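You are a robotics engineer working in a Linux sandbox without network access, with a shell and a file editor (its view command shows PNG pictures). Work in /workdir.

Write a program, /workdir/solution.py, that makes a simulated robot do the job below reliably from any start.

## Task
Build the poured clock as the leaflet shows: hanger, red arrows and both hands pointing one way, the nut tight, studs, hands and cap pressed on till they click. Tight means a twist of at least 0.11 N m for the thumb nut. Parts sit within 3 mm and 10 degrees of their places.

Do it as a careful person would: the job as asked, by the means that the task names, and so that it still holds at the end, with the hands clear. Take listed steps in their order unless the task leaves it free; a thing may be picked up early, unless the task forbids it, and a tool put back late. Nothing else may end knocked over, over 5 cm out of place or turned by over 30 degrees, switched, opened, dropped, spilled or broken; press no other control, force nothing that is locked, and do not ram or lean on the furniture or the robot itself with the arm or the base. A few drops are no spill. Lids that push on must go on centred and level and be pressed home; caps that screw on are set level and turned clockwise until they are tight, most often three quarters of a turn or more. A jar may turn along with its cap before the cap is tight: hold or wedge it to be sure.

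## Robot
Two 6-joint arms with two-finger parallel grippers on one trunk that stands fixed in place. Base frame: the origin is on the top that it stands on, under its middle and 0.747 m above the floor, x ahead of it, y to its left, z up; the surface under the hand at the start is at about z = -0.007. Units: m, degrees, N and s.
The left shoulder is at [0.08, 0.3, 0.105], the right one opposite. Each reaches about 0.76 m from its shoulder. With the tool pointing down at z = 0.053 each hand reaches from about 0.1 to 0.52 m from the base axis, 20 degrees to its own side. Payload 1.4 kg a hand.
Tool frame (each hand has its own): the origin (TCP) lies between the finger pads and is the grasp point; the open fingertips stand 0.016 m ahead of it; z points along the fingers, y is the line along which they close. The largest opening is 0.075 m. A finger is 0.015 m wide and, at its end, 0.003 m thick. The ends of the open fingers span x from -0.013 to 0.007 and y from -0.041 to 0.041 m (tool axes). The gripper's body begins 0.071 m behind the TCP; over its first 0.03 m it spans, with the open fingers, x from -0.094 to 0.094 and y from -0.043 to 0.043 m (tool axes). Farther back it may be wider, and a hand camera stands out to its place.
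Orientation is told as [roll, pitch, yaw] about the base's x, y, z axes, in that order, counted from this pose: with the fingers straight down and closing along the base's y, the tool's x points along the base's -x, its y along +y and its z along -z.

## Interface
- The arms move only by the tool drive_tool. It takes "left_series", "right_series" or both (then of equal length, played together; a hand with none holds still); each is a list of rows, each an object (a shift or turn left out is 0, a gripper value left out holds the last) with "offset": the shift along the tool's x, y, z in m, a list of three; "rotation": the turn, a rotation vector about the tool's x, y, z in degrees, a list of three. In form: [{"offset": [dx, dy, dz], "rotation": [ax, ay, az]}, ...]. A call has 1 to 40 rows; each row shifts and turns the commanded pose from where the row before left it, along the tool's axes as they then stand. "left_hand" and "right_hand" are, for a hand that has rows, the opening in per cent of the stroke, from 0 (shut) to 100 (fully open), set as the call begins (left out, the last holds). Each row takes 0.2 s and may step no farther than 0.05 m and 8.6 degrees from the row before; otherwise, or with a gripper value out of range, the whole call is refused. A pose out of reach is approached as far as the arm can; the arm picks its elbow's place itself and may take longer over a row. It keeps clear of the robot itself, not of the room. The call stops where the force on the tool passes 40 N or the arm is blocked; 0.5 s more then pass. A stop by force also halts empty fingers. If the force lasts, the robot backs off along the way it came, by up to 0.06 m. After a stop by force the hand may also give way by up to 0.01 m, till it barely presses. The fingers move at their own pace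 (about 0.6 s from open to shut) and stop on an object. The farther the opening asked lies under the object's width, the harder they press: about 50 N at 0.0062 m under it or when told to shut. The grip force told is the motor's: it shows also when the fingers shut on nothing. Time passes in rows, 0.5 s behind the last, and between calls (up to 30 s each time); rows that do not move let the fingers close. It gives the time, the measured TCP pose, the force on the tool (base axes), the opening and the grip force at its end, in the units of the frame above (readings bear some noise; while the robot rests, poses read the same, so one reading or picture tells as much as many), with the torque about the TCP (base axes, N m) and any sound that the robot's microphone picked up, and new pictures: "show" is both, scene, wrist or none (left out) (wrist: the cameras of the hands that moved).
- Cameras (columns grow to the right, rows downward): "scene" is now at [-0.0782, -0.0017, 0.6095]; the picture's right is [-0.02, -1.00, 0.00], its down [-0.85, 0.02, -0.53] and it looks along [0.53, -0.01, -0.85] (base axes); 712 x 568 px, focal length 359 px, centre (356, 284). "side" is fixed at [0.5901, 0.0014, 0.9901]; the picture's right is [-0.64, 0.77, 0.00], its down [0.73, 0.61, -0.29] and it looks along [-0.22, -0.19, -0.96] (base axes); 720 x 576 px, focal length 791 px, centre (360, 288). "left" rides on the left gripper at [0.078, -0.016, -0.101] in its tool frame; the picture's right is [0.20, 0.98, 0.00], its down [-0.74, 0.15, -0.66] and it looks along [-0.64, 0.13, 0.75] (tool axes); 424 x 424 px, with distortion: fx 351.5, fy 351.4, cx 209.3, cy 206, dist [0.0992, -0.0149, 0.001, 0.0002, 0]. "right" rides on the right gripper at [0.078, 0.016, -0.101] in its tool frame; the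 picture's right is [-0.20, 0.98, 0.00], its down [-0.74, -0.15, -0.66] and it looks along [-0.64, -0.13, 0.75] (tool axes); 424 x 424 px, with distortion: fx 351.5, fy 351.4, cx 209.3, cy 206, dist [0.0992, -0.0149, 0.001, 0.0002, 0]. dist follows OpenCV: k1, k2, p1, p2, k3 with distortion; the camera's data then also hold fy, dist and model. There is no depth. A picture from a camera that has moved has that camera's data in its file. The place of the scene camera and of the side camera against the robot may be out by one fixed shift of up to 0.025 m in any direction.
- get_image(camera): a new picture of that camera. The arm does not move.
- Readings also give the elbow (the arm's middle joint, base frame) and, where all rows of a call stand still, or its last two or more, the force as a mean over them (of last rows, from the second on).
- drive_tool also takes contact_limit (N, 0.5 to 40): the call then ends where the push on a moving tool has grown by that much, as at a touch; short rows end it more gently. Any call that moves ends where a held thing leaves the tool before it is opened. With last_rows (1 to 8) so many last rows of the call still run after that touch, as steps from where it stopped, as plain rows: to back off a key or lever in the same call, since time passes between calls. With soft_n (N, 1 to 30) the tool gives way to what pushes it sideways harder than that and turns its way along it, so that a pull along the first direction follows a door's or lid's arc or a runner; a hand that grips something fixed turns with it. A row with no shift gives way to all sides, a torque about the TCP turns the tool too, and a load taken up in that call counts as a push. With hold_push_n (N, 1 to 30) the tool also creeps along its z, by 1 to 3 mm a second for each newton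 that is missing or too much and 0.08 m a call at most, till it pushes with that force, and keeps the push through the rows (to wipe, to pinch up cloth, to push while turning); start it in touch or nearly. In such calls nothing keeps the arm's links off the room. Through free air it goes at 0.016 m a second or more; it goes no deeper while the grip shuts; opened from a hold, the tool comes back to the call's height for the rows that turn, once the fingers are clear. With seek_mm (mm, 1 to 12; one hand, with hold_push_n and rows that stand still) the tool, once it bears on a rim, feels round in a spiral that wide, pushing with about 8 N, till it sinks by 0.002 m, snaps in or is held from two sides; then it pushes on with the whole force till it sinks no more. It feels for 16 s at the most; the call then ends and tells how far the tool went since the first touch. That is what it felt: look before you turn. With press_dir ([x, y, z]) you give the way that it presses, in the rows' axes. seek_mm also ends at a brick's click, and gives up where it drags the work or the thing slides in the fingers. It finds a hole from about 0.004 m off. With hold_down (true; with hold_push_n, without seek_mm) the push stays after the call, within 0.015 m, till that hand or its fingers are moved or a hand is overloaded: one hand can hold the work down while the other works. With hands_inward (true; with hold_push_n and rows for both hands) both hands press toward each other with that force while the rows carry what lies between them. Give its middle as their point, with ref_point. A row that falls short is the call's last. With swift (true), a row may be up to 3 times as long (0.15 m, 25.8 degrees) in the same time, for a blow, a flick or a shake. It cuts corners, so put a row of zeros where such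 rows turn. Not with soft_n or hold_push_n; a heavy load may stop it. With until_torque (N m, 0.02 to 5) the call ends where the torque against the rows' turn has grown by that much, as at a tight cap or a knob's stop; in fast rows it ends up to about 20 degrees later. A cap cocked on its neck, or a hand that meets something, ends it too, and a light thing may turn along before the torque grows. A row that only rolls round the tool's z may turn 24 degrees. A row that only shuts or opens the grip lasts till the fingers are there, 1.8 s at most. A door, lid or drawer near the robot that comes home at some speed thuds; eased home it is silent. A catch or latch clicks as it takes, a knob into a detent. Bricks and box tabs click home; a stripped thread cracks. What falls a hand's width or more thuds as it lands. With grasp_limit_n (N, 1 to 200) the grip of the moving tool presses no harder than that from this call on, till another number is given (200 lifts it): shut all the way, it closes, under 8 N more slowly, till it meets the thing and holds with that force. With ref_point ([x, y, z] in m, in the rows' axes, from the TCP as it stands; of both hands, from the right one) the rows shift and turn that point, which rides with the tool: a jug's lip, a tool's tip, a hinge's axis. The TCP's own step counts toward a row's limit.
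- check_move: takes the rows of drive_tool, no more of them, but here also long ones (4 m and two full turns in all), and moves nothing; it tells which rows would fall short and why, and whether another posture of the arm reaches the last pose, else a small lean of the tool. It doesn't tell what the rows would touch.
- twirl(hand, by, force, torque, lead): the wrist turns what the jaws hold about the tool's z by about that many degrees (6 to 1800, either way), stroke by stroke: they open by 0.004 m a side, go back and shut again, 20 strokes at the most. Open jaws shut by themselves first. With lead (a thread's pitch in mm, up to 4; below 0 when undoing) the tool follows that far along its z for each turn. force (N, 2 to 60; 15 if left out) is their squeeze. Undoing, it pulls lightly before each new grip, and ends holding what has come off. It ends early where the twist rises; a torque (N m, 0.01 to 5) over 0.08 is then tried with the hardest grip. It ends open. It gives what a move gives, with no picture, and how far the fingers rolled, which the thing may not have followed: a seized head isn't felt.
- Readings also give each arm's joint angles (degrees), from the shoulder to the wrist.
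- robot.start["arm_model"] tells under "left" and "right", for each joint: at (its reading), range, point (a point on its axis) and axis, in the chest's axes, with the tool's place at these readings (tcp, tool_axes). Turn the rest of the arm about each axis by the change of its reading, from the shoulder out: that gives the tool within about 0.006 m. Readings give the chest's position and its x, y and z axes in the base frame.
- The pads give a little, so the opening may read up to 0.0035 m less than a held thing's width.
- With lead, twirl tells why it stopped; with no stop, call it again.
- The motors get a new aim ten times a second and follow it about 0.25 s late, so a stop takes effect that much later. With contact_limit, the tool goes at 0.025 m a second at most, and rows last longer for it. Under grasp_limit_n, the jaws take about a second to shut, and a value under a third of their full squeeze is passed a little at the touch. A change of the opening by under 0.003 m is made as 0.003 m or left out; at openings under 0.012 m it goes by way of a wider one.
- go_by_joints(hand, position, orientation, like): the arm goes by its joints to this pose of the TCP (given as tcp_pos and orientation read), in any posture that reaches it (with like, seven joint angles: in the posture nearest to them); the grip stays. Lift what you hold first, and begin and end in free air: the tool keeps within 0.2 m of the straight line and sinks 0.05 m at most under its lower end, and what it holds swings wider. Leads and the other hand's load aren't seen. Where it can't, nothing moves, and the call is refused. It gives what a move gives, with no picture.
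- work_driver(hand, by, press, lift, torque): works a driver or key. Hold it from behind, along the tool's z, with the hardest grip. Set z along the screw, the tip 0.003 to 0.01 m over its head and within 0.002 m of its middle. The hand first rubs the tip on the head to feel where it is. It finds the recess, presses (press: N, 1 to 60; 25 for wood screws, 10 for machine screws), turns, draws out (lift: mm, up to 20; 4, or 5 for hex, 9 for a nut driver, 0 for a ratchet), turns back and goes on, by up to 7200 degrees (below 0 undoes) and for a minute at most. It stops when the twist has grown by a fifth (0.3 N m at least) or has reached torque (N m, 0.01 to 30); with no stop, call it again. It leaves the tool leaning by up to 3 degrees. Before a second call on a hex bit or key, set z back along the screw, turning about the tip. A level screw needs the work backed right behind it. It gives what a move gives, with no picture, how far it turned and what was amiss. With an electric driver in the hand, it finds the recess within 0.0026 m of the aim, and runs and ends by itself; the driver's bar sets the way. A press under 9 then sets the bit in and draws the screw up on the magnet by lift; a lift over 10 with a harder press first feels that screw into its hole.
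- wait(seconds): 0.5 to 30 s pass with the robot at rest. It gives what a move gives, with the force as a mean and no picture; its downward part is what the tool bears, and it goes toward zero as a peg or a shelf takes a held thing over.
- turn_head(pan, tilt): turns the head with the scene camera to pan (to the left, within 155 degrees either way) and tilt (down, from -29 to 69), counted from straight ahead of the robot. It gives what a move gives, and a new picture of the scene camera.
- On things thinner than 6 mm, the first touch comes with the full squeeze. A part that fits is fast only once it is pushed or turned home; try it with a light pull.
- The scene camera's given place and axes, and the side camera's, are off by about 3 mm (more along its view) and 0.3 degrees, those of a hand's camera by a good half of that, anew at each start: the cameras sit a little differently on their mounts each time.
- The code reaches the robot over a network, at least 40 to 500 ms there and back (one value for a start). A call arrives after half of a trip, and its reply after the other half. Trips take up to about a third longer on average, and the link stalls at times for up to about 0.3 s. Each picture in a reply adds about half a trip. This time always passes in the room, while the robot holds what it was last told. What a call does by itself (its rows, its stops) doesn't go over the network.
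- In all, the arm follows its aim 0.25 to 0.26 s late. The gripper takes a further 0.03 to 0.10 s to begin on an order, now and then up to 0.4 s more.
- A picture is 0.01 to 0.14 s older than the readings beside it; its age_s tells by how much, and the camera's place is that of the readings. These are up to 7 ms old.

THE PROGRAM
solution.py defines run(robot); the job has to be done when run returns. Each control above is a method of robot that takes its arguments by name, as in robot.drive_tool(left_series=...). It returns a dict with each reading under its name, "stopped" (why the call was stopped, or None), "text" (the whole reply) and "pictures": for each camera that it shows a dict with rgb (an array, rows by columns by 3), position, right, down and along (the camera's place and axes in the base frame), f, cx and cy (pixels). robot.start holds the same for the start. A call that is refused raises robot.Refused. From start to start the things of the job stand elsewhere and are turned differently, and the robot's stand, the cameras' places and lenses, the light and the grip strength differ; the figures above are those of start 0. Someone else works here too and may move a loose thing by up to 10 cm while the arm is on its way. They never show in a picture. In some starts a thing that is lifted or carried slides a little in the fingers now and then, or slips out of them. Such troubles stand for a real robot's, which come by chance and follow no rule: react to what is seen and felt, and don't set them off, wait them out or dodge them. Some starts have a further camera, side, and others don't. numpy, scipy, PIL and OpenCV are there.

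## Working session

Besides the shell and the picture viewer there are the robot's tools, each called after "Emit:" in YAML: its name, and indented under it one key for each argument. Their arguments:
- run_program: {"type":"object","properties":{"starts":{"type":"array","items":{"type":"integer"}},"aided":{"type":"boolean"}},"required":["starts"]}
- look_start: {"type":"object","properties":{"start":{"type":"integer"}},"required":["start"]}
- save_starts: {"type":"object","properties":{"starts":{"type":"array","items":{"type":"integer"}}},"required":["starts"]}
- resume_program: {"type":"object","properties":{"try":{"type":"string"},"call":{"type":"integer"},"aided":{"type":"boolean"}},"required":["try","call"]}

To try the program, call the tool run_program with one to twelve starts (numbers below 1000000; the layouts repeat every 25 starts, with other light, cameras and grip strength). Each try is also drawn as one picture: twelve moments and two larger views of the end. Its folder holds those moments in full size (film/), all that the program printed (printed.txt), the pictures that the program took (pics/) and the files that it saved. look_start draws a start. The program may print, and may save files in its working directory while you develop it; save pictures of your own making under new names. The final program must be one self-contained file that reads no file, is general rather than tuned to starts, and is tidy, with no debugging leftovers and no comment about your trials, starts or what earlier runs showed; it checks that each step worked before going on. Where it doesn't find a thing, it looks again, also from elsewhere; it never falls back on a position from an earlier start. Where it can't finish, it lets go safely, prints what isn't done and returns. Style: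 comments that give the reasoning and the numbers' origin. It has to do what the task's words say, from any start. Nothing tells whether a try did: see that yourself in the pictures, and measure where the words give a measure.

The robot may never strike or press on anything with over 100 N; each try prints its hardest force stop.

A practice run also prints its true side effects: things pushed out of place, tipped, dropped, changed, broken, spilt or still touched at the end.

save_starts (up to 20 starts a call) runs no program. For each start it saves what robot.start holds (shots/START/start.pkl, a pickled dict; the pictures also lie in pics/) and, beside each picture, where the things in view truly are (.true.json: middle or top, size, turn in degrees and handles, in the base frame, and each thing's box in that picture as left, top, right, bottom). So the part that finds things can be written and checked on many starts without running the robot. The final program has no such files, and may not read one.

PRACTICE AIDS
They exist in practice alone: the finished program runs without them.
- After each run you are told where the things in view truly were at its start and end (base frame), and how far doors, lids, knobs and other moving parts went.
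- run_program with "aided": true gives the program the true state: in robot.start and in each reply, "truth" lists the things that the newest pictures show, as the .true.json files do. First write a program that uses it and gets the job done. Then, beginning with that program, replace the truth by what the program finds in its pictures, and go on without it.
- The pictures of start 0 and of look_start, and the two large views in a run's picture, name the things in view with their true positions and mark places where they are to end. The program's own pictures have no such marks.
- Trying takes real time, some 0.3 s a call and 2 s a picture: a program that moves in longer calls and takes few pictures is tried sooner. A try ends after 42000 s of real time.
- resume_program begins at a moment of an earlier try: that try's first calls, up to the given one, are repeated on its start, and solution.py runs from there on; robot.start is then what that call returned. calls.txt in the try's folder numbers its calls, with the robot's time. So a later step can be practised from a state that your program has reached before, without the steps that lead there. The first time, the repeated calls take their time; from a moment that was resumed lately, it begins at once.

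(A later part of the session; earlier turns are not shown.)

View /workdir/v/a.png

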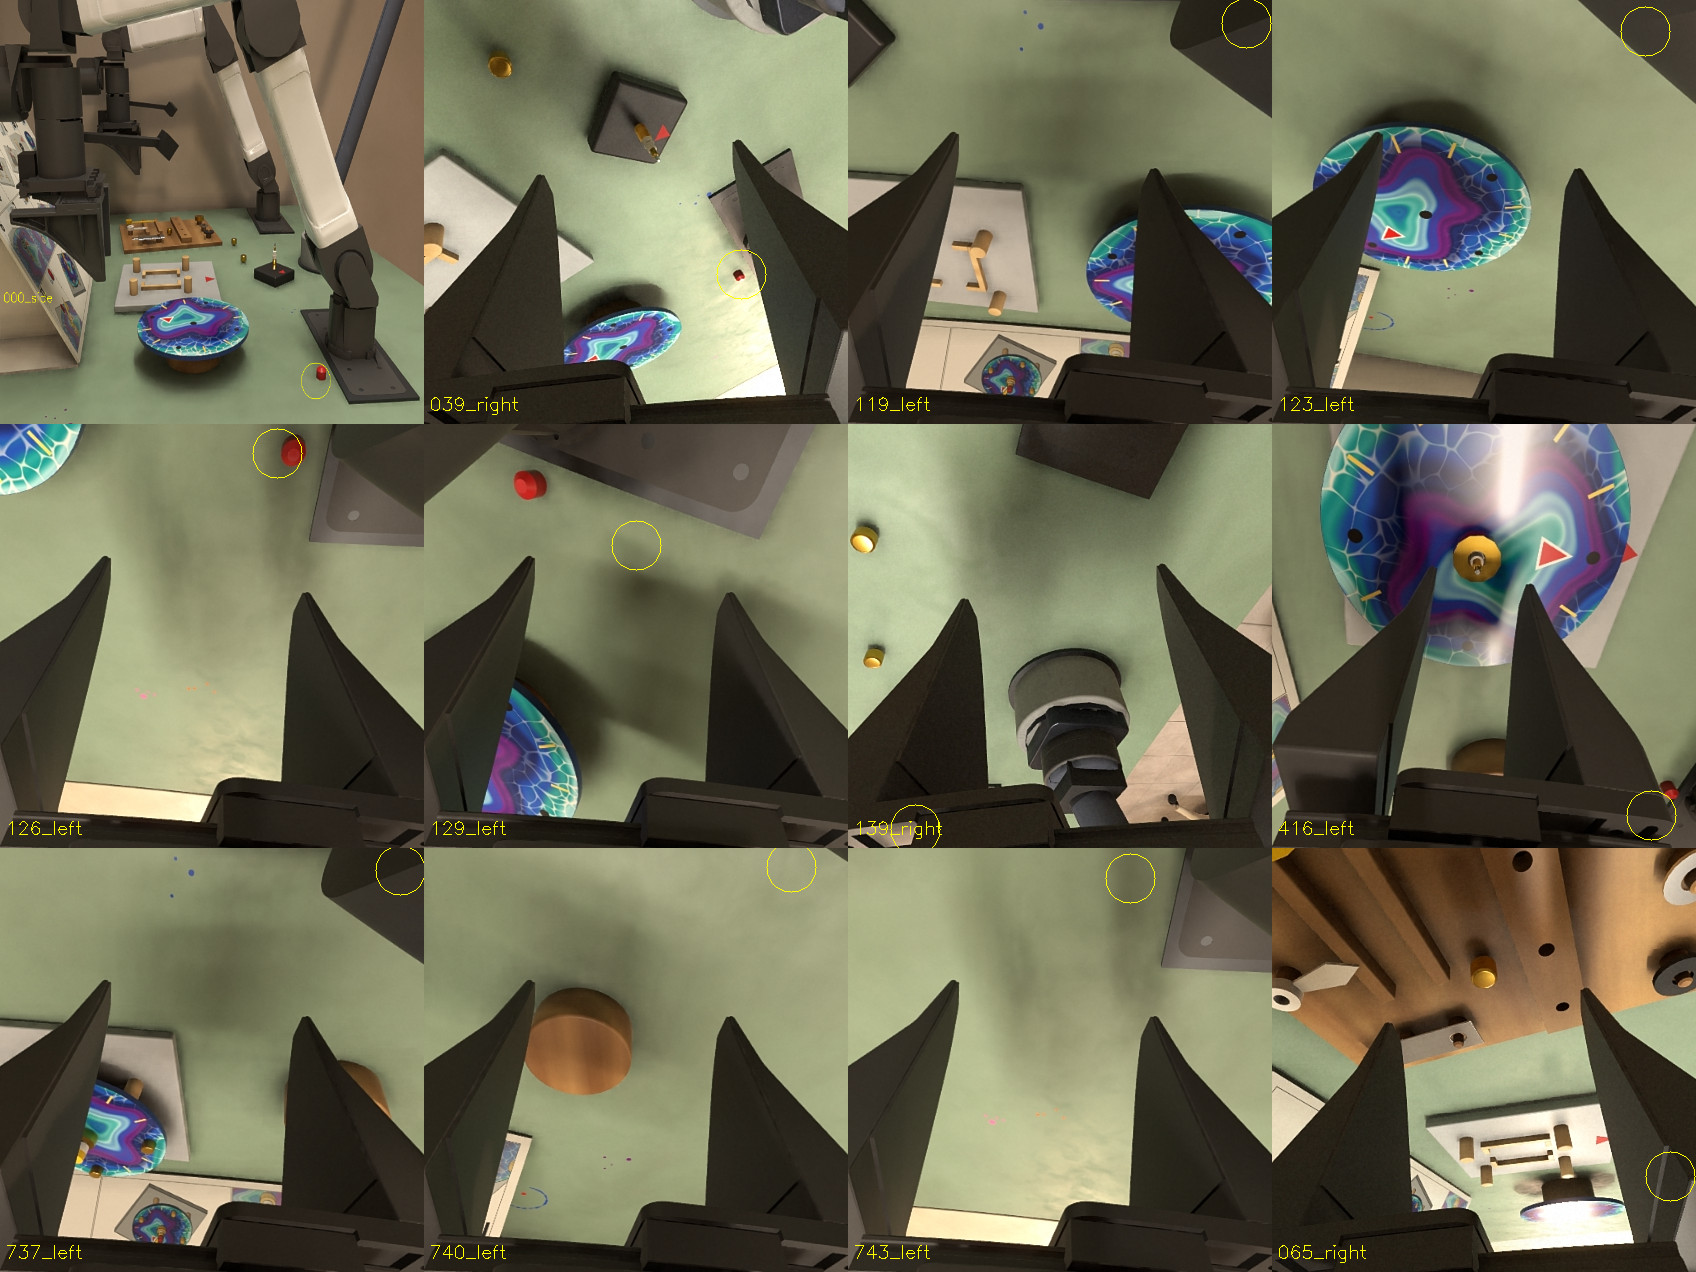

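```bash
cd /workdir; cat src/f_world.py src/g_motion.py
```

```text
# ------------------------------------------------------------------ the table and what is on it

class World:
    """Keeps track of the things by the cameras."""

    def __init__(self, robot):
        self.robot = robot
        self.belief = belief = Belief()
        self.random = np.random.default_rng(0)
        self.arms = [Arm(robot, belief, name) for name in ("left", "right")]
        self.table = Frame(belief, None, shift(z=-5), doubt(z=4))
        # The head camera is out by one shift of up to 25 mm, and sits loosely on its mount.
        self.head = Frame(belief, Frame(belief, None, np.eye(4), doubt(10, 10)), np.eye(4),
                          doubt(2, 4, 0.25, 0.25))
        self.things = []
        self.reference = {}             # the table's colour in each camera's pictures
        self.sought = None              # a thing that may have been pushed or dropped
        self.sides = None               # the equations of the green top's edges

    def new(self, name):
        self.things.append(Thing(self.belief, name, SHAPES[name]))
        return self.things[-1]

    def placed(self):
        return {thing: thing.pose for thing in self.things
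                if thing.rests_on(self.table) or isinstance(thing.parent, Arm)}

    def on_top(self, points):
        """Which points are over the green top, give or take the head camera's shift. What lies
        on the next top is someone else's, so no arm is sent there."""
        return (np.asarray(points)[..., :2] @ self.sides[:, :2].T + self.sides[:, 2]).max(-1) < 30

    def picture(self, arm=None, data=None):
        """A picture of an arm's camera or of the head's, with the robot masked out."""
        name = arm.name if arm else "scene"
        data = data or self.robot.get_image(camera=name)["pictures"][name]
        seen = self.reference.setdefault(name, [])
        if (colour := table_colour(data["rgb"])) is not None:
            seen.append(colour)
        reference = np.median(seen, 0) if seen else np.array([-0.08, -0.18, 4.8])
        if arm:
            picture = Picture(data, arm.camera, reference)
            picture.clear[345:] = 0             # the gripper's body fills these rows
            hulls = apply(inv(arm.camera.within(arm)), finger_hulls(arm.opening, 1))
        else:
            head = copy.copy(self.head)         # shares the unknowns, keeps this picture's pose
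            head.local = shift(*np.multiply(data["position"], 1000))
            head.local[:3, :3] = Rotation.from_matrix(np.transpose(
                [data["right"], data["down"], data["along"]])).as_matrix()
            picture = Picture(data, head, reference)
            hulls = [apply(inv(head.pose), hull) for each in self.arms
                     for hull in self.arm_hulls(each)]
        for hull in hulls:
            picture.fill(picture.clear, hull, 0)
        return picture

    @staticmethod
    def arm_hulls(arm):
        links = arm.base @ link_poses(arm.side, arm.true_joints)
        half = max(43, arm.opening / 2 + 28)
        boxes = [(0, (-35, 50), (-40, 40), (-90, 30)), (1, (-30, 30), (-35, 35), (0, 295)),
                 (2, (-85, -30), (-30, 30), (-10, 260)), (3, (-100, 35), (-38, 38), (-30, 105)),
                 (6, (-75, -13), (-31, 31), (-195, -85)), (6, (-90, 7), (-half, half), (-88, -50))]
        return [apply(links[k], np.array(list(itertools.product(*spans)))) for k, *spans in boxes]

    def fit(self, picture, thing, span=99):
        """Fits one thing near where it is believed to be. Gives how well it fits, or 0 if it
        is not seen there; the belief changes only with a good fit."""
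        belief = self.belief
        mean, cov, blockers = belief.mean, belief.cov, self.placed()
        outline = Outline(picture, thing, blockers)
        if (count := len(outline.edges)) < 16:
            return 0
        riders = (Outline(picture, other, blockers) for other in blockers if other.rests_on(thing))
        change = rough_fit(outline, riders, self.random, span)
        if np.any(change):
            belief.mean = mean + change
            outline = Outline(picture, thing, self.placed())
        merit = 0
        if len(outline.edges) >= 16:
            share = fine_fit(outline, mean) * min(1, 1.15 * len(outline.edges) / count)
            colour = outline.colour_share()
            # Clutter puts an edge under a third of the points by chance, and under more of few.
            needed = 0.65 + 1.3 / np.sqrt(len(outline.edges))
            held = isinstance(thing.parent, Arm)        # then it is there, whatever is behind it
            mirrors = thing.name in ("hanger", "steel washer")     # these take on any colour
            merit = share + 0.3 * min(max(colour, 0.5) if held or mirrors else colour, 0.6)
            merit *= merit > needed - 0.05 * held
            log_fit(picture, outline, share, colour, merit, mean, cov)  #dev
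        if not merit:
            belief.mean, belief.cov = mean, cov
        return merit

    def give_leeway(self, thing):
        """Allows for a thing having been nudged, or having slid in the fingers, unnoticed."""
        yaw = 0 if thing.name in ROUND else 6
        if isinstance(thing.parent, Arm):       # it pivots between the pads, and slides up or down
            thing.loosen([0.5, 0.2, 0.5, 2 * DEG, 6 * DEG, 2 * DEG], thing.parent.pose @ shift(z=12))
            thing.loosen(doubt(0, 2 * (thing.name != "dial"), 0, yaw * thing.name.endswith("hand")),
                         upright(thing.pose))
        elif thing is self.sought:              # it may lie tipped over an edge
            thing.loosen(doubt(5, 3, 6, 2 * yaw), upright(thing.pose))
        elif thing.parent is self.table or thing.name in KNOBS and thing.parent.name == "board":
            thing.loosen(doubt(3, 1.5 * (thing.name in KNOBS), 0, yaw / 2, thing.local))
        else:                                   # the holder's brackets keep the movement's turn
            thing.loosen(doubt(0.4, 0, 0, yaw * (thing.name != "movement")))

    def track(self, picture, thing, edges, biggest):
        """Fits a thing where it is believed to be. Unless that fits well, it is also tried
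        within its leeway, and left there if that fits clearly better. Gives the merit."""
        belief = self.belief
        before = belief.mean, belief.cov
        merit = self.fit(picture, thing)
        edge_on = thing.name == "dial" and thing.parent is picture.camera.parent
        if merit < 1 and edges > 30 and not edge_on:
            first, (belief.mean, belief.cov) = (belief.mean, belief.cov), before
            self.give_leeway(thing)
            if biggest and edges > 100 and isinstance(arm := picture.camera.parent, Arm):
                belief.fade(arm.play, 1, 2.5 * PLAY)    # it may be the arm, in a posture new to it
            least = 0 if isinstance(thing.parent, Arm) else 0.8 + 1.3 / np.sqrt(edges)
            if (second := self.fit(picture, thing)) > max(merit + 0.1, least):
                DEV.line += "*"  #dev
                return second
            belief.mean, belief.cov = first
        return merit

    def observe(self, picture, names=SHAPES.keys() - {"leaflet"}):
        """Fits the things in the picture, the biggest first. Gives those it saw."""
        log_picture(self, picture)  #dev
        blockers, merits = self.placed(), {}
        sizes = {thing: len(Outline(picture, thing, blockers).edges)
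                 for thing in blockers if thing.name in names}
        for thing in sorted(sizes, key=sizes.get, reverse=True):
            # A thing has not moved if something much bigger on it was just seen in its place.
            pinned = any(merit >= 1 and other.rests_on(thing) and sizes[other] > 1.5 * sizes[thing]
                         for other, merit in merits.items())
            if sizes[thing] >= 16:
                merits[thing] = (self.fit(picture, thing) if pinned
                                 else self.track(picture, thing, sizes[thing], not merits))
        return {thing for thing in merits if merits[thing]}

    def spots_of(self, thing):
        """The colour spots of a thing and, with less weight, of what lies on it."""
        return np.concatenate([
            np.c_[apply(part.within(thing), part.shape.spots[:, :3]),
                  part.shape.spots[:, 3:] * [1, 1 if part is thing else 0.25]]
            for part in self.things if part is thing or part.rests_on(thing)])

    def guesses(self, picture, thing, z):
        """Upright poses at the height z whose colours suit the picture, the best first."""
        spots = self.spots_of(thing)
        size = norm(thing.shape.corners[:, :2], axis=1).max()
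        view = inv(picture.camera.pose)
        scale = picture.focal[0] / (picture.camera.pose[2, 3] - z) / 1.3      # pixels a mm
        stride = int(np.clip(size * scale / 5, 2, 16))
        blur = 1 if stride < 3 else 2 if stride < 8 else 4
        places = picture.on_level(grid(*(np.arange(4, n - 4, stride) for n in picture.size)), z)
        if not self.on_top(places).any():
            return []
        places = twist(np.pad(places[self.on_top(places)], [(0, 0), (0, 3)]))
        turns = turn(Z, np.arange(0, 360, 5) * DEG)
        merit = np.max([picture.colour_match(view @ places @ each, spots, blur)
                        for each in turns[::9]], 0)
        poses = places[np.argsort(-merit)[:60]] @ turns[:, None]
        for step in (0.12, 0.05, 0.02, 0):          # each turn finds its own best place
            merit = picture.colour_match(view @ poses, spots, blur if step > 0.03 else 1)
            best = poses[np.arange(len(turns)), merit.argmax(1)]
            nudges = grid(range(-2, 3), range(-2, 3)) * step * min(size, 100)
            poses = twist(np.pad(nudges, [(0, 0), (0, 4)])) @ best[:, None]
        merit = merit.max(1)
        peaks = np.flatnonzero(merit >= np.max([np.roll(merit, k) for k in range(-4, 5)], 0))
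        return [best[k] for k in peaks[np.argsort(-merit[peaks])][:4] if merit[k] > 0.25]

    def try_poses(self, picture, thing, choices, favours=0.0):
        """Keeps the (parent, local pose, doubt) that fits the picture best, if any does.
        Gives the merit of each, 0 where it does not fit."""
        before = thing.parent, thing.local, self.belief.mean, self.belief.cov
        merits, result = np.zeros(len(choices)), before
        for k, (choice, favour) in enumerate(zip(choices, merits + favours)):
            self.belief.mean, self.belief.cov = before[2:]
            thing.put(*choice)
            if merit := self.fit(picture, thing, 5):
                merit += favour + (picture.cover(thing) / 100 if thing.name in KNOBS else 1.6 *
                                   picture.colour_match(thing.within(picture.camera),
                                                        self.spots_of(thing), 0))
                DEV.line += f"={merit:.2f}"  #dev
            if merit > merits.max():
                result = *choice[:2], self.belief.mean, self.belief.cov
            merits[k] = merit
        thing.parent, thing.local, self.belief.mean, self.belief.cov = result
        return merits

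    def find(self, picture, thing):
        """Looks all over the picture for a thing that stands on the table or on the puck."""
        log_picture(self, picture)  #dev
        floor = self.table.pose
        z = floor[2, 3] + (35.2 if thing.name == "dial" else 0)
        sigmas = doubt(40, 2, 1, 15) if thing.name == "leaflet" else doubt(40, 0.1, 0.1, 15)
        choices = [(self.table, inv(floor) @ pose, sigmas) for pose in self.guesses(picture, thing, z)]
        return (self.try_poses(picture, thing, choices) > 0).any()

    def read_arrow(self, picture, thing):
        """Outlines repeat as a thing turns; a close picture of its red arrow settles its turn."""
        if thing.name not in ("dial", "movement"):
            return True
        arrow = thing.shape.spots[thing.shape.spots[:, 3] == RED]
        angles = np.arange(0, 360, 3 if thing.name == "dial" else 90) * DEG
        merit = picture.colour_match(thing.within(picture.camera) @ turn(Z, angles), arrow, 1)
        if merit.max() < 0.4 * arrow[:, 4].sum():
            return False
        if merit[0] < 0.8 * merit.max():
            thing.hand_over(thing.parent, turn(Z, angles[merit.argmax()]))
            thing.loosen(doubt(0.5, 0, 0, 3))
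            return bool(self.fit(picture, thing))
        return True
# ------------------------------------------------------------------ moving about

BLOCKED = 100                           # the crowding of a pose that touches something
# The leaflet is seen only from afar, and the shaft could slip between the arm's test points.
EXTRA_ROOM = {"leaflet": 6, "movement": (0, 8, 8)}


class Relief:
    """Height maps of the obstacles, grown by three margins: the least for the fingers, the
    least for the rest of the arm, and a comfortable one."""

    MARGINS = (1.2, 6, 16)
    ORIGIN, CELL, SIZE = np.array([-350, -950]), 2.0, np.array([700, 950])

    def __init__(self, floor):
        self.heights = np.stack([np.full(self.SIZE, floor + margin, np.float32)
                                 for margin in (0.2, 4, 12)])

    def add(self, shape, pose, extra=0.0):
        for planes, corners in shape.solids:
            cells = (apply(pose, corners)[:, :2] - self.ORIGIN) / self.CELL
            planes = np.float32(planes @ inv(pose))
            slope = np.where(abs(planes[:, 2]) < 1e-5, 1e-5, planes[:, 2])
            for heights, margin in zip(self.heights, np.add(self.MARGINS, extra)):
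                pad = margin / self.CELL + 2
                low = np.clip(cells.min(0) - pad, 0, self.SIZE).astype(int)
                high = np.clip(cells.max(0) + pad, 0, self.SIZE).astype(int)
                xs, ys = (np.float32(np.arange(low[k], high[k]) * self.CELL + self.ORIGIN[k])
                          for k in (X, Y))
                level = (float(margin) - planes[:, 3] - xs[:, None, None] * planes[:, 0]
                         - ys[:, None] * planes[:, 1]) / slope
                top, bottom = level[..., slope > 0].min(2), level[..., slope < 0].max(2)
                window = heights[low[0]:high[0], low[1]:high[1]]
                np.maximum(window, top, out=window, where=top > bottom)

    def height(self, points, margin):
        cells = np.clip(np.nan_to_num(points[..., :2] - self.ORIGIN) / self.CELL + 0.5,
                        0, self.SIZE - 1).astype(int)
        return self.heights[margin, cells[..., 0], cells[..., 1]]

    def touches(self, points, margin):
        return (points[..., 2] < self.height(points, margin)).any(-1)

    def crowding(self, arm, tools, opening, load=None):
        """For tool poses: 0 with room to spare, under 8 with little, or BLOCKED."""
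        base = arm.base
        joints = joints_for(arm.side, inv(base) @ tools)
        fingers = finger_points(opening)
        fingers = apply(tools, fingers if load is None else np.r_[fingers, load])
        body = apply(tools, body_points(arm.side, opening))
        rest = np.concatenate([body, apply(base, arm_points(arm.side, joints))], -2)
        # The robot may refuse to fold its gripper nearer than 62 mm to its upper arm's axis.
        near = apply(inv(base @ link_poses(arm.side, np.nan_to_num(joints))[1]),
                     np.concatenate([body, fingers[..., ::12, :]], -2))
        near[..., Z] -= np.clip(near[..., Z], 0, 264)
        near = norm(near, axis=-1).min(-1)
        folded = (near < 62) | (joints[..., 2] + joints[..., 3] > 208 * DEG)
        return np.where(self.touches(fingers, 0) | self.touches(rest, 1) | (near < 42), BLOCKED,
                        self.touches(fingers, 1) + 0.4 * self.touches(fingers, 2)
                        + self.touches(rest, 2) + 5 * folded)


def leaning(yaw, lean):
    """Tool axes with the fingers leaning from straight down toward the direction yaw. With a
    lean above 0 the camera is on the low side."""
    return turn(Z, yaw) @ turn(Y, -np.asarray(lean)) @ DOWN


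def raised(pose, height):
    return shift(z=height) @ pose


class Mover(World):
    """Brings the arms from place to place without touching anything."""

    def __init__(self, robot):
        super().__init__(robot)
        self.walls = Relief(-np.inf)
        self.last = None                # the newest picture of a hand camera

    def robot_shape(self, resting=None):
        """The head's pole, both arms' feet and their plates, and an arm resting over its foot."""
        parts = [(circle(96, corners=12), 60), (box(-110, 30, -30, 30), 700)]
        for arm in self.arms:
            y = arm.axis[Y]
            parts += [(box(20, 100, y - 110, y + 110), 20), (circle(96, *arm.axis, 12), 140)]
            parts += [(circle(120, 45, y, 8), 700), (circle(136, *arm.axis, 16), 200)] * (arm is resting)
        shape = Shape(99)
        for outline, top in parts:
            shape.solid(np.r_[at_height(outline, -20), at_height(outline, top)])
        return shape

    def relief(self, arm=None, without=()):
        relief = Relief(self.table.pose[2, 3])
        for thing, pose in self.placed().items():
            if thing not in without and thing.rests_on(self.table):
                relief.add(thing.shape, pose, EXTRA_ROOM.get(thing.name, 0))
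        if arm:
            relief.add(self.robot_shape(self.arms[arm.side > 0]), np.eye(4))
            np.maximum(relief.heights, self.walls.heights, out=relief.heights)
        return relief

    def note_top(self, pictures):
        """Outlines the green top. It stands in a corner, with walls behind the leaflet and to
        its right."""
        points = [apply(thing.pose, thing.shape.corners) for thing in self.placed()]
        for picture in pictures:
            green = cv2.morphologyEx(np.uint8(picture.layers[0][..., TABLE] > 0.6) & picture.clear,
                                     cv2.MORPH_OPEN, np.ones((7, 7)))
            _, labels, stats, _ = cv2.connectedComponentsWithStats(green)
            green = (green > 0) & (stats[labels, cv2.CC_STAT_AREA] > 1500)
            points.append(picture.on_level(np.argwhere(green)[::3, ::-1], self.table.pose[2, 3]))
        points = np.concatenate(points)[:, :2]
        self.sides = sides = ConvexHull(points[norm(points, axis=1) < 1500]).equations
        xs, ys = (np.arange(Relief.SIZE[k]) * Relief.CELL + Relief.ORIGIN[k] for k in (X, Y))
        leaflet = self.kit["leaflet"]
        corner = leaflet.pose[:2, :2].sum(1) if leaflet.parent else np.array([1, -0.5])
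        room = np.full(Relief.SIZE, np.inf)
        for nx, ny, offset in sides[sides[:, :2] @ corner > -0.5]:
            room = np.minimum(room, -nx * xs[:, None] - ny * ys - offset)
        room[(abs(xs[:, None] - 110) < 220) & (abs(abs(ys) - ARM_Y) < 70)] = 99     # the parked arms
        self.walls.heights = np.float32([np.where(room < margin, 2000, -np.inf) for margin in (12, 15, 35)])

    def route(self, arm, goal, opening):
        """Joint postures to the goal by a low arch that has room, and whether that is clear."""
        relief, load, offers = self.relief(arm), arm.load, []
        for arch, wrist in itertools.product((0, 0.12, 0.25, 0.45, 0.7, 1), (0, 1)):
            share = arch * np.array([0, 1, 1, wrist, wrist, 0])
            knots = [arm.aim, *(end + share * (PARKED - end) for end in (arm.aim, goal)), goal]
            way = np.concatenate([np.linspace(a, b, 80) for a, b in zip(knots, knots[1:])])
            tools = arm.tool_at(way)
            # Rows may be 50 mm and 8.6 degrees long; count the way in a little less than that.
            swing = Rotation.from_matrix(np.swapaxes(tools[:-1, :3, :3], 1, 2) @ tools[1:, :3, :3])
            rows = np.r_[0, np.cumsum(np.maximum(norm(np.diff(tools[:, :3, 3], axis=0), axis=1) / 36,
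                                                 swing.magnitude() / (7 * DEG)) + 1e-9)]
            crowding = relief.crowding(arm, tools[1::2], opening, load) @ np.diff(rows)[::2]
            offers.append((crowding, way, rows))
        offers.sort(key=lambda offer: offer[0] + 0.025 * offer[2][-1])
        allowed = ((crowding, way, rows) for crowding, way, rows in offers if crowding < 1.2 * BLOCKED
                   and arm.allows(way[np.searchsorted(rows, np.linspace(min(0.5, rows[-1]), rows[-1], 30))]))
        crowding, way, rows = (clear := next(allowed, None)) or offers[0]
        log(f"  route crowding {crowding:.1f} rows {rows[-1]:.1f}") if crowding > 0.3 else 0  #dev
        steps = np.linspace(0, rows[-1], int(rows[-1]) + 2)[1:]
        return np.transpose([np.interp(steps, rows, angles) for angles in way.T]), bool(clear)

    @staticmethod
    def is_parked(arm):
        return abs(arm.aim - PARKED).max() < 2 * DEG

    def park(self, arm):
        if not self.is_parked(arm):
            arm.drive(self.route(arm, PARKED, arm.opening)[0])

    def make_way_for(self, arm):
        """Only one arm is out over the table at a time."""
        self.park(self.arms[arm.side > 0])

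    def travel(self, arm, tool, opening=None):
        self.make_way_for(arm)
        goal = arm.joints_at(tool)
        if joint_room(goal) < -DEG:
            raise Trouble(f"a pose is out of the {arm.name} arm's reach")
        for _ in range(2):
            way, clear = self.route(arm, goal, opening or arm.opening)
            if clear:
                arm.trim = np.zeros(6)
                arm.drive([*way, goal, goal], opening)
                return arm.resync()
            self.park(arm)
        raise NoWay(f"there is no clear way for the {arm.name} arm")

    def look(self, arm):
        self.last = self.picture(arm)
        return self.observe(self.last)

    def viewpoint(self, arm, point, distance, slant, roll, across):
        """Cost and pose of the tool that shows the point above the gap between the fingers,
        seen at about that slant from straight above, with the wrist rolled about so far, and
        with the line of sight square to the direction across."""
        sight = (arm.camera.local @ [0, -0.25 * distance, 0.97 * distance, 1])[:3]
        yaws, leans = grid(np.arange(0, 360, 10), np.arange(-25, 56, 8)).T * DEG
        # At the end of its reach, the hand looks down steeply only when it is rolled over.
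        tools = leaning(yaws, leans) @ turn(Z, np.c_[[0, -112, 112]] * DEG)
        tools = shift(*point) @ tools.reshape(-1, 4, 4) @ shift(*-sight)
        joints = arm.joints_at(tools)
        fine = joint_room(joints) > 4 * DEG
        if not fine.any():
            return np.inf, None
        tools, joints = tools[fine], joints[fine]
        # The arm may not be calibrated yet, so it must also be clear 20 mm lower down.
        relief = self.relief(arm)
        crowding = relief.crowding(arm, raised(tools, -20), STROKE, arm.load)
        sights = ((tools @ arm.camera.local)[:, :3, 3] - point) / distance
        if distance < 260:
            # A small thing should be seen down to its foot. From under 170 mm the fingers allow
            # only flat views; if those are barred, one from farther off is better.
            rays = point + sights[:, None] * np.c_[12:120:3] - [0, 0, 6]
            barred = (rays[..., Z] < relief.height(rays, 0)).any(1)
            crowding += barred * (BLOCKED if distance < 170 else 5)
        cost = (np.where(crowding >= BLOCKED, np.inf, 0.3 * crowding) + 0.5 * abs(joints[:, 4])
                + 2 * abs(np.arccos(sights[:, Z].clip(-1, 1)) - slant * DEG)
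                + 0.5 * abs(joints[:, 5] - roll * DEG) + 6 * (sights @ across) ** 2
                + np.interp(joints[:, 2] / DEG, (22, 32), (0.5, 0))
                + np.interp(joint_room(joints) / DEG, (4, 9), (0.5, 0)))
        return cost.min(), tools[cost.argmin()]

    def view(self, point, distance, slant=35, roll=0.0, arms=None, across=(0, 0, 0)):
        """Looks at a point with the hand camera that gets there best. Gives what it saw."""
        self.last = None
        for farther in (0, 30, 70, 150, 260) if distance < 350 else (0, -50, -100, -160):
            offers = [(*self.viewpoint(arm, point, distance + farther, slant, roll, across), arm)
                      for arm in arms or self.arms]
            # An arm that is out already is sooner there; one that holds a part sees less.
            cost, tool, arm = min(offers, key=lambda offer: offer[0] + 2 * bool(offer[2].held)
                                  + 0.4 * self.is_parked(offer[2]))
            if cost < np.inf:
                with contextlib.suppress(NoWay):
                    self.travel(arm, tool, None if arm.held else STROKE)
                    return self.look(arm)
        return set()
```

```bash
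cd /workdir/runs/080_start69; grep -n "c11[0-9] \|c12[0-9] \|c13[0-9] \|p3[0-9]:" log.txt | cut -c1-170; sed -n 140,169p log.txt | cut -c1-200; cat /workdir/dev/ck.py
```

```text
68:   p30:  move(153 0.97 1.0 m0.5) hold(105 0.96 0.9 m0.5) boar(68 1.00 0.8 m0.7) stud(20 0.85 0.9 m0.3) stud(18 0.89 0.8 m0.7)
70:   p31:  hold(260 0.80 0.9 m1.0) hold(260 0.79 0.9 m0.5) dial(155 0.99 0.9 m2.0) move(35 0.97 0.8 m1.1)
72:   p32:  dial(321 0.99 0.9 m0.4)
74:   p33:  dial(50 0.98 0.3 m0.6)
75:  c110 l 19r at [129.  370.8  50.8] lag [ 0.5 -0.1 -2.5] F [0. 0. 0.] op 74.9 {'left_hand': 100.0}  
76:   p34:  dial(64 1.00 0.5 m0.9)
77:  c113 l 26r at [ 73.  425.3 112.9] lag [-1.7 -1.8 -1.1] F [1. 0. 1.] op 74.9 {'left_hand': 100.0}  
78:   p35: 
79:  c116 l 17r at [271.7 296.  389.6] lag [-0.2 -0.2  1. ] F [0. 2. 2.] op 74.9   
81:  c118 r 21r at [  88.2 -172.9  111.6] lag [-2.6 -1.1 -1.8] F [0. 1. 1.] op 74.7 {'right_hand': 100.0}  
82:   p36:  stud(32 0.88 0.5 m0.8) stud(29 0.90 0.6 m1.2)
84:  c121 r 19r at [ 141.4 -196.3  113.5] lag [ 0.1 -1.4 -1.5] F [ 0. -1.  0.] op 74.7 {'right_hand': 100.0}  
85:   p37:  boar(404 0.98 0.9 m0.8) hang(63 0.86 1.0 m0.7) rubb(53 0.91 1.0 m0.6) stee(46 0.83 0.1 m0.2) stee(46 0.83 0.1 m0.1) hour(41 0.95 0.9 m0.5) stud(21 0.81 1.0 m0
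86:  c124 r 8r at [ 174.1 -280.6  108.6] lag [ 0.  -0.9 -0.3] F [ 1. -0. -0.] op 74.7 {'right_hand': 100.0}  
87:   p38:  boar(171 0.99 0.9 m0.5) stee(67 0.87 0.9 m1.0) thum(56 0.98 0.9 m0.6)
88:  c127 r 9r at [ 271.5 -304.   389.1] lag [-0.5  0.6  0.7] F [-0.  1. -2.] op 74.7   
89:  c129 l 11r at [282.   67.4 224.6] lag [-1.6 -2.  -2.1] F [ 1. -0.  1.] op 74.9 {'left_hand': 100.0}  
90:   p39:  hold(308 1.00 0.9 m0.6) boar(292 0.97 0.9 m1.5) hang(85 0.94 0.0 m1.2) minu(74 0.97 1.0 m0.4) hour(52 1.00 0.8 m0.2) stud(22 0.91 1.0 m0.4)
91:  c131 l 9r at [350.9 279.6 198.3] lag [-0.4  1.8  0.3] F [ 2. -1.  1.] op 74.9 {'left_hand': 100.0}  
93:  c133 l 6r at [440.7 263.3  90.4] lag [-1.6  0.4 -3.7] F [-0.  1.  1.] op 74.9 {'left_hand': 100.0}  
95:  c136 l 14r at [292.6 522.5 226.2] lag [ 0.6 -0.7  1.8] F [-0.  0. -2.] op 74.9 {'left_hand': 100.0}  
97:  c139 l 10r at [ 81.2 624.  224.3] lag [-0.3 -0.5  1. ] F [-0.  0.  0.] op 74.9 {'left_hand': 100.0}  
== put movement call 175 real 239s cpu 26s
plan hanger left lean 8 way 0 tip 0 cost 3.3 pick 0.3 1 stations
  route crowding 0.4 rows 15.0
  c176 l 18r at [ 346.  -130.7   58.6] lag [-2.  -1.5 -3.4] F [ 1. -0.  1.] op 41.0 {'left_hand': 54.666666666666664}  
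   p55:  boar(251 0.95 0.8 m1.1) hang!(146 0.59 0.4 m1.2) hang!(149 0.55 0.4 m1.9) hour(110 0.95 0.9 m0.6) rubb(58 0.97 1.0 m0.8)
TROUBLE the hanger is not seen where it should be
== trouble call 177 real 244s cpu 27s
  c178 l 3r at [ 346.  -131.2   57.6] lag [-1.7 -0.  -1.9] F [ 0.  2. -1.] op 53.0 {'left_hand': 70.66666666666667}  
  c179 l 10r at [ 327.5 -100.4  105.8] lag [-3.7  0.6  2.1] F [ 3. -6.  2.] op 53.0   
  c180 l 4r at [ 339.3 -128.4  116. ] lag [-0.9 -0.4 -2.9] F [ 3. -5.  2.] op 53.0   
  c181 l 21r at [271.5 113.7 146.5] lag [-1.4  1.1  0.9] F [ 0. -0.  1.] op 75.0 {'left_hand': 100.0}  
   p56:  hold(402 0.93 1.0 m0.8) move(152 0.97 0.9 m1.5) boar(32 1.00 0.8 m0.8)
  c183 l 9r at [ 294.6 -123.2  131.8] lag [-0.6 -2.6  0.3] F [-2.  3. -2.] op 75.0 {'left_hand': 100.0}  
   p57:  boar(491 0.98 0.9 m0.8) minu(83 0.96 1.0 m3.6) thum(76 0.97 1.0 m0.6) hang(74 0.99 0.1 m0.8) hour(69 0.97 0.2 m0.5) stud(25 1.00 0.8 m0.4) stud(19 0.95 0.9 m0.5)
  c185 l 6r at [ 368.6 -113.    69.2] lag [ 0.1  1.  -2.2] F [-2.  1. -0.] op 75.0 {'left_hand': 100.0}  
   p58:  boar(209 0.94 0.9 m0.8) hang(149 0.91 0.4 m1.2) minu(86 0.69 0.9 m1.4) minu(83 0.76 0.9 m0.7) hour(67 0.84 0.6 m0.4)
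plan hanger left lean 8 way 0 tip 0 cost 6.4 pick 0.3 1 stations
  c187 l 25r at [ 344.4 -132.    53. ] lag [-0.3 -0.   2.3] F [ 0. -1.  1.] op 41.0 {'left_hand': 54.666666666666664}  
   p59:  boar(240 0.96 0.8 m1.0) hang(145 0.67 0.4 m0.6) hang(148 0.66 0.4 m1.2) hour(97 0.91 0.9 m1.2) rubb(59 0.95 1.0 m0.8)
  c189 l 3r at [ 345.  -132.1   36.6] lag [-0.4  0.1  2.2] F [ 3. -5.  1.] op 33.1 {'left_hand': 44.0}  
   p60:  boar(194 0.97 0.7 m1.7) hang(144 0.69 0.5 m0.8) hang!(147 0.57 0.5 m1.6) hour(62 0.97 0.9 m0.3) rubb(41 0.98 0.9 m0.6)
  c191 l 2r at [ 344.1 -131.2   26.6] lag [ 0.4 -0.9  2.4] F [-1.  4. -1.] op 33.1   
   p61:  boar(176 0.96 0.6 m0.5) hang(145 0.74 0.6 m1.2) hang(145 0.75 0.6 m0.4) hour(36 0.92 0.9 m0.6)
   miss [ 1.14 -0.29  0.05]
  c193 l 3r at [ 345.  -130.8   26.7] lag [ 0.3 -0.5  0.8] F [ 1. -2.  1.] op 21.1 {'grasp_limit_n': 200, 'left_hand': 0.0}  
  c194 l 6r at [ 344.  -131.1   60.3] lag [ 1.9  0.8 -0.6] F [-0. -3.  0.] op 21.1   
   p62:  boar(265 0.94 0.7 m0.7) hang(127 0.69 0.6 m3.1) hang(130 0.89 0.6 m1.7)* hour(109 1.00 0.9 m0.5) rubb(50 0.96 1.0 m0.2)
   in hand [ 0.45 -0.55 -3.12 -2.6   0.34 -0.9 ]
   TRUE hanger [ 365. -124.   49.] z [48. 50.] yaw -81.0 tilt 0 | est [ 365.6 -128.2   44.8] yaw -81.3 tilt 2.8
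== held hanger call 195 real 272s cpu 30s
import sys,pickle,glob
sys.path.insert(0,'/workdir/dev')
from prog import *
import prog
class NoRobot:
    Refused=KeyError
    def check_move(s,**a): return {'text':'every'}
DEV.robot=NoRobot();DEV.out=sys.stdout
def rundir(g): return sorted(glob.glob('/workdir/runs/'+g))[-1]
def load(g,n):
    job=pickle.load(open(f'{rundir(g)}/ck/{n}.pkl','rb'))[0]
    upgrade(job)
    return job
def moves(g):
    out=[];f=open(rundir(g)+'/moves.pkl','rb')
    while True:
        try: out.append(pickle.load(f))
        except EOFError: return {m['n']:m for m in out}
def pic(g,i):
    job,arm,data=pickle.load(open(f'{rundir(g)}/ov/{i:03d}.pkl','rb'))
    upgrade(job)
    return job,arm,data
```

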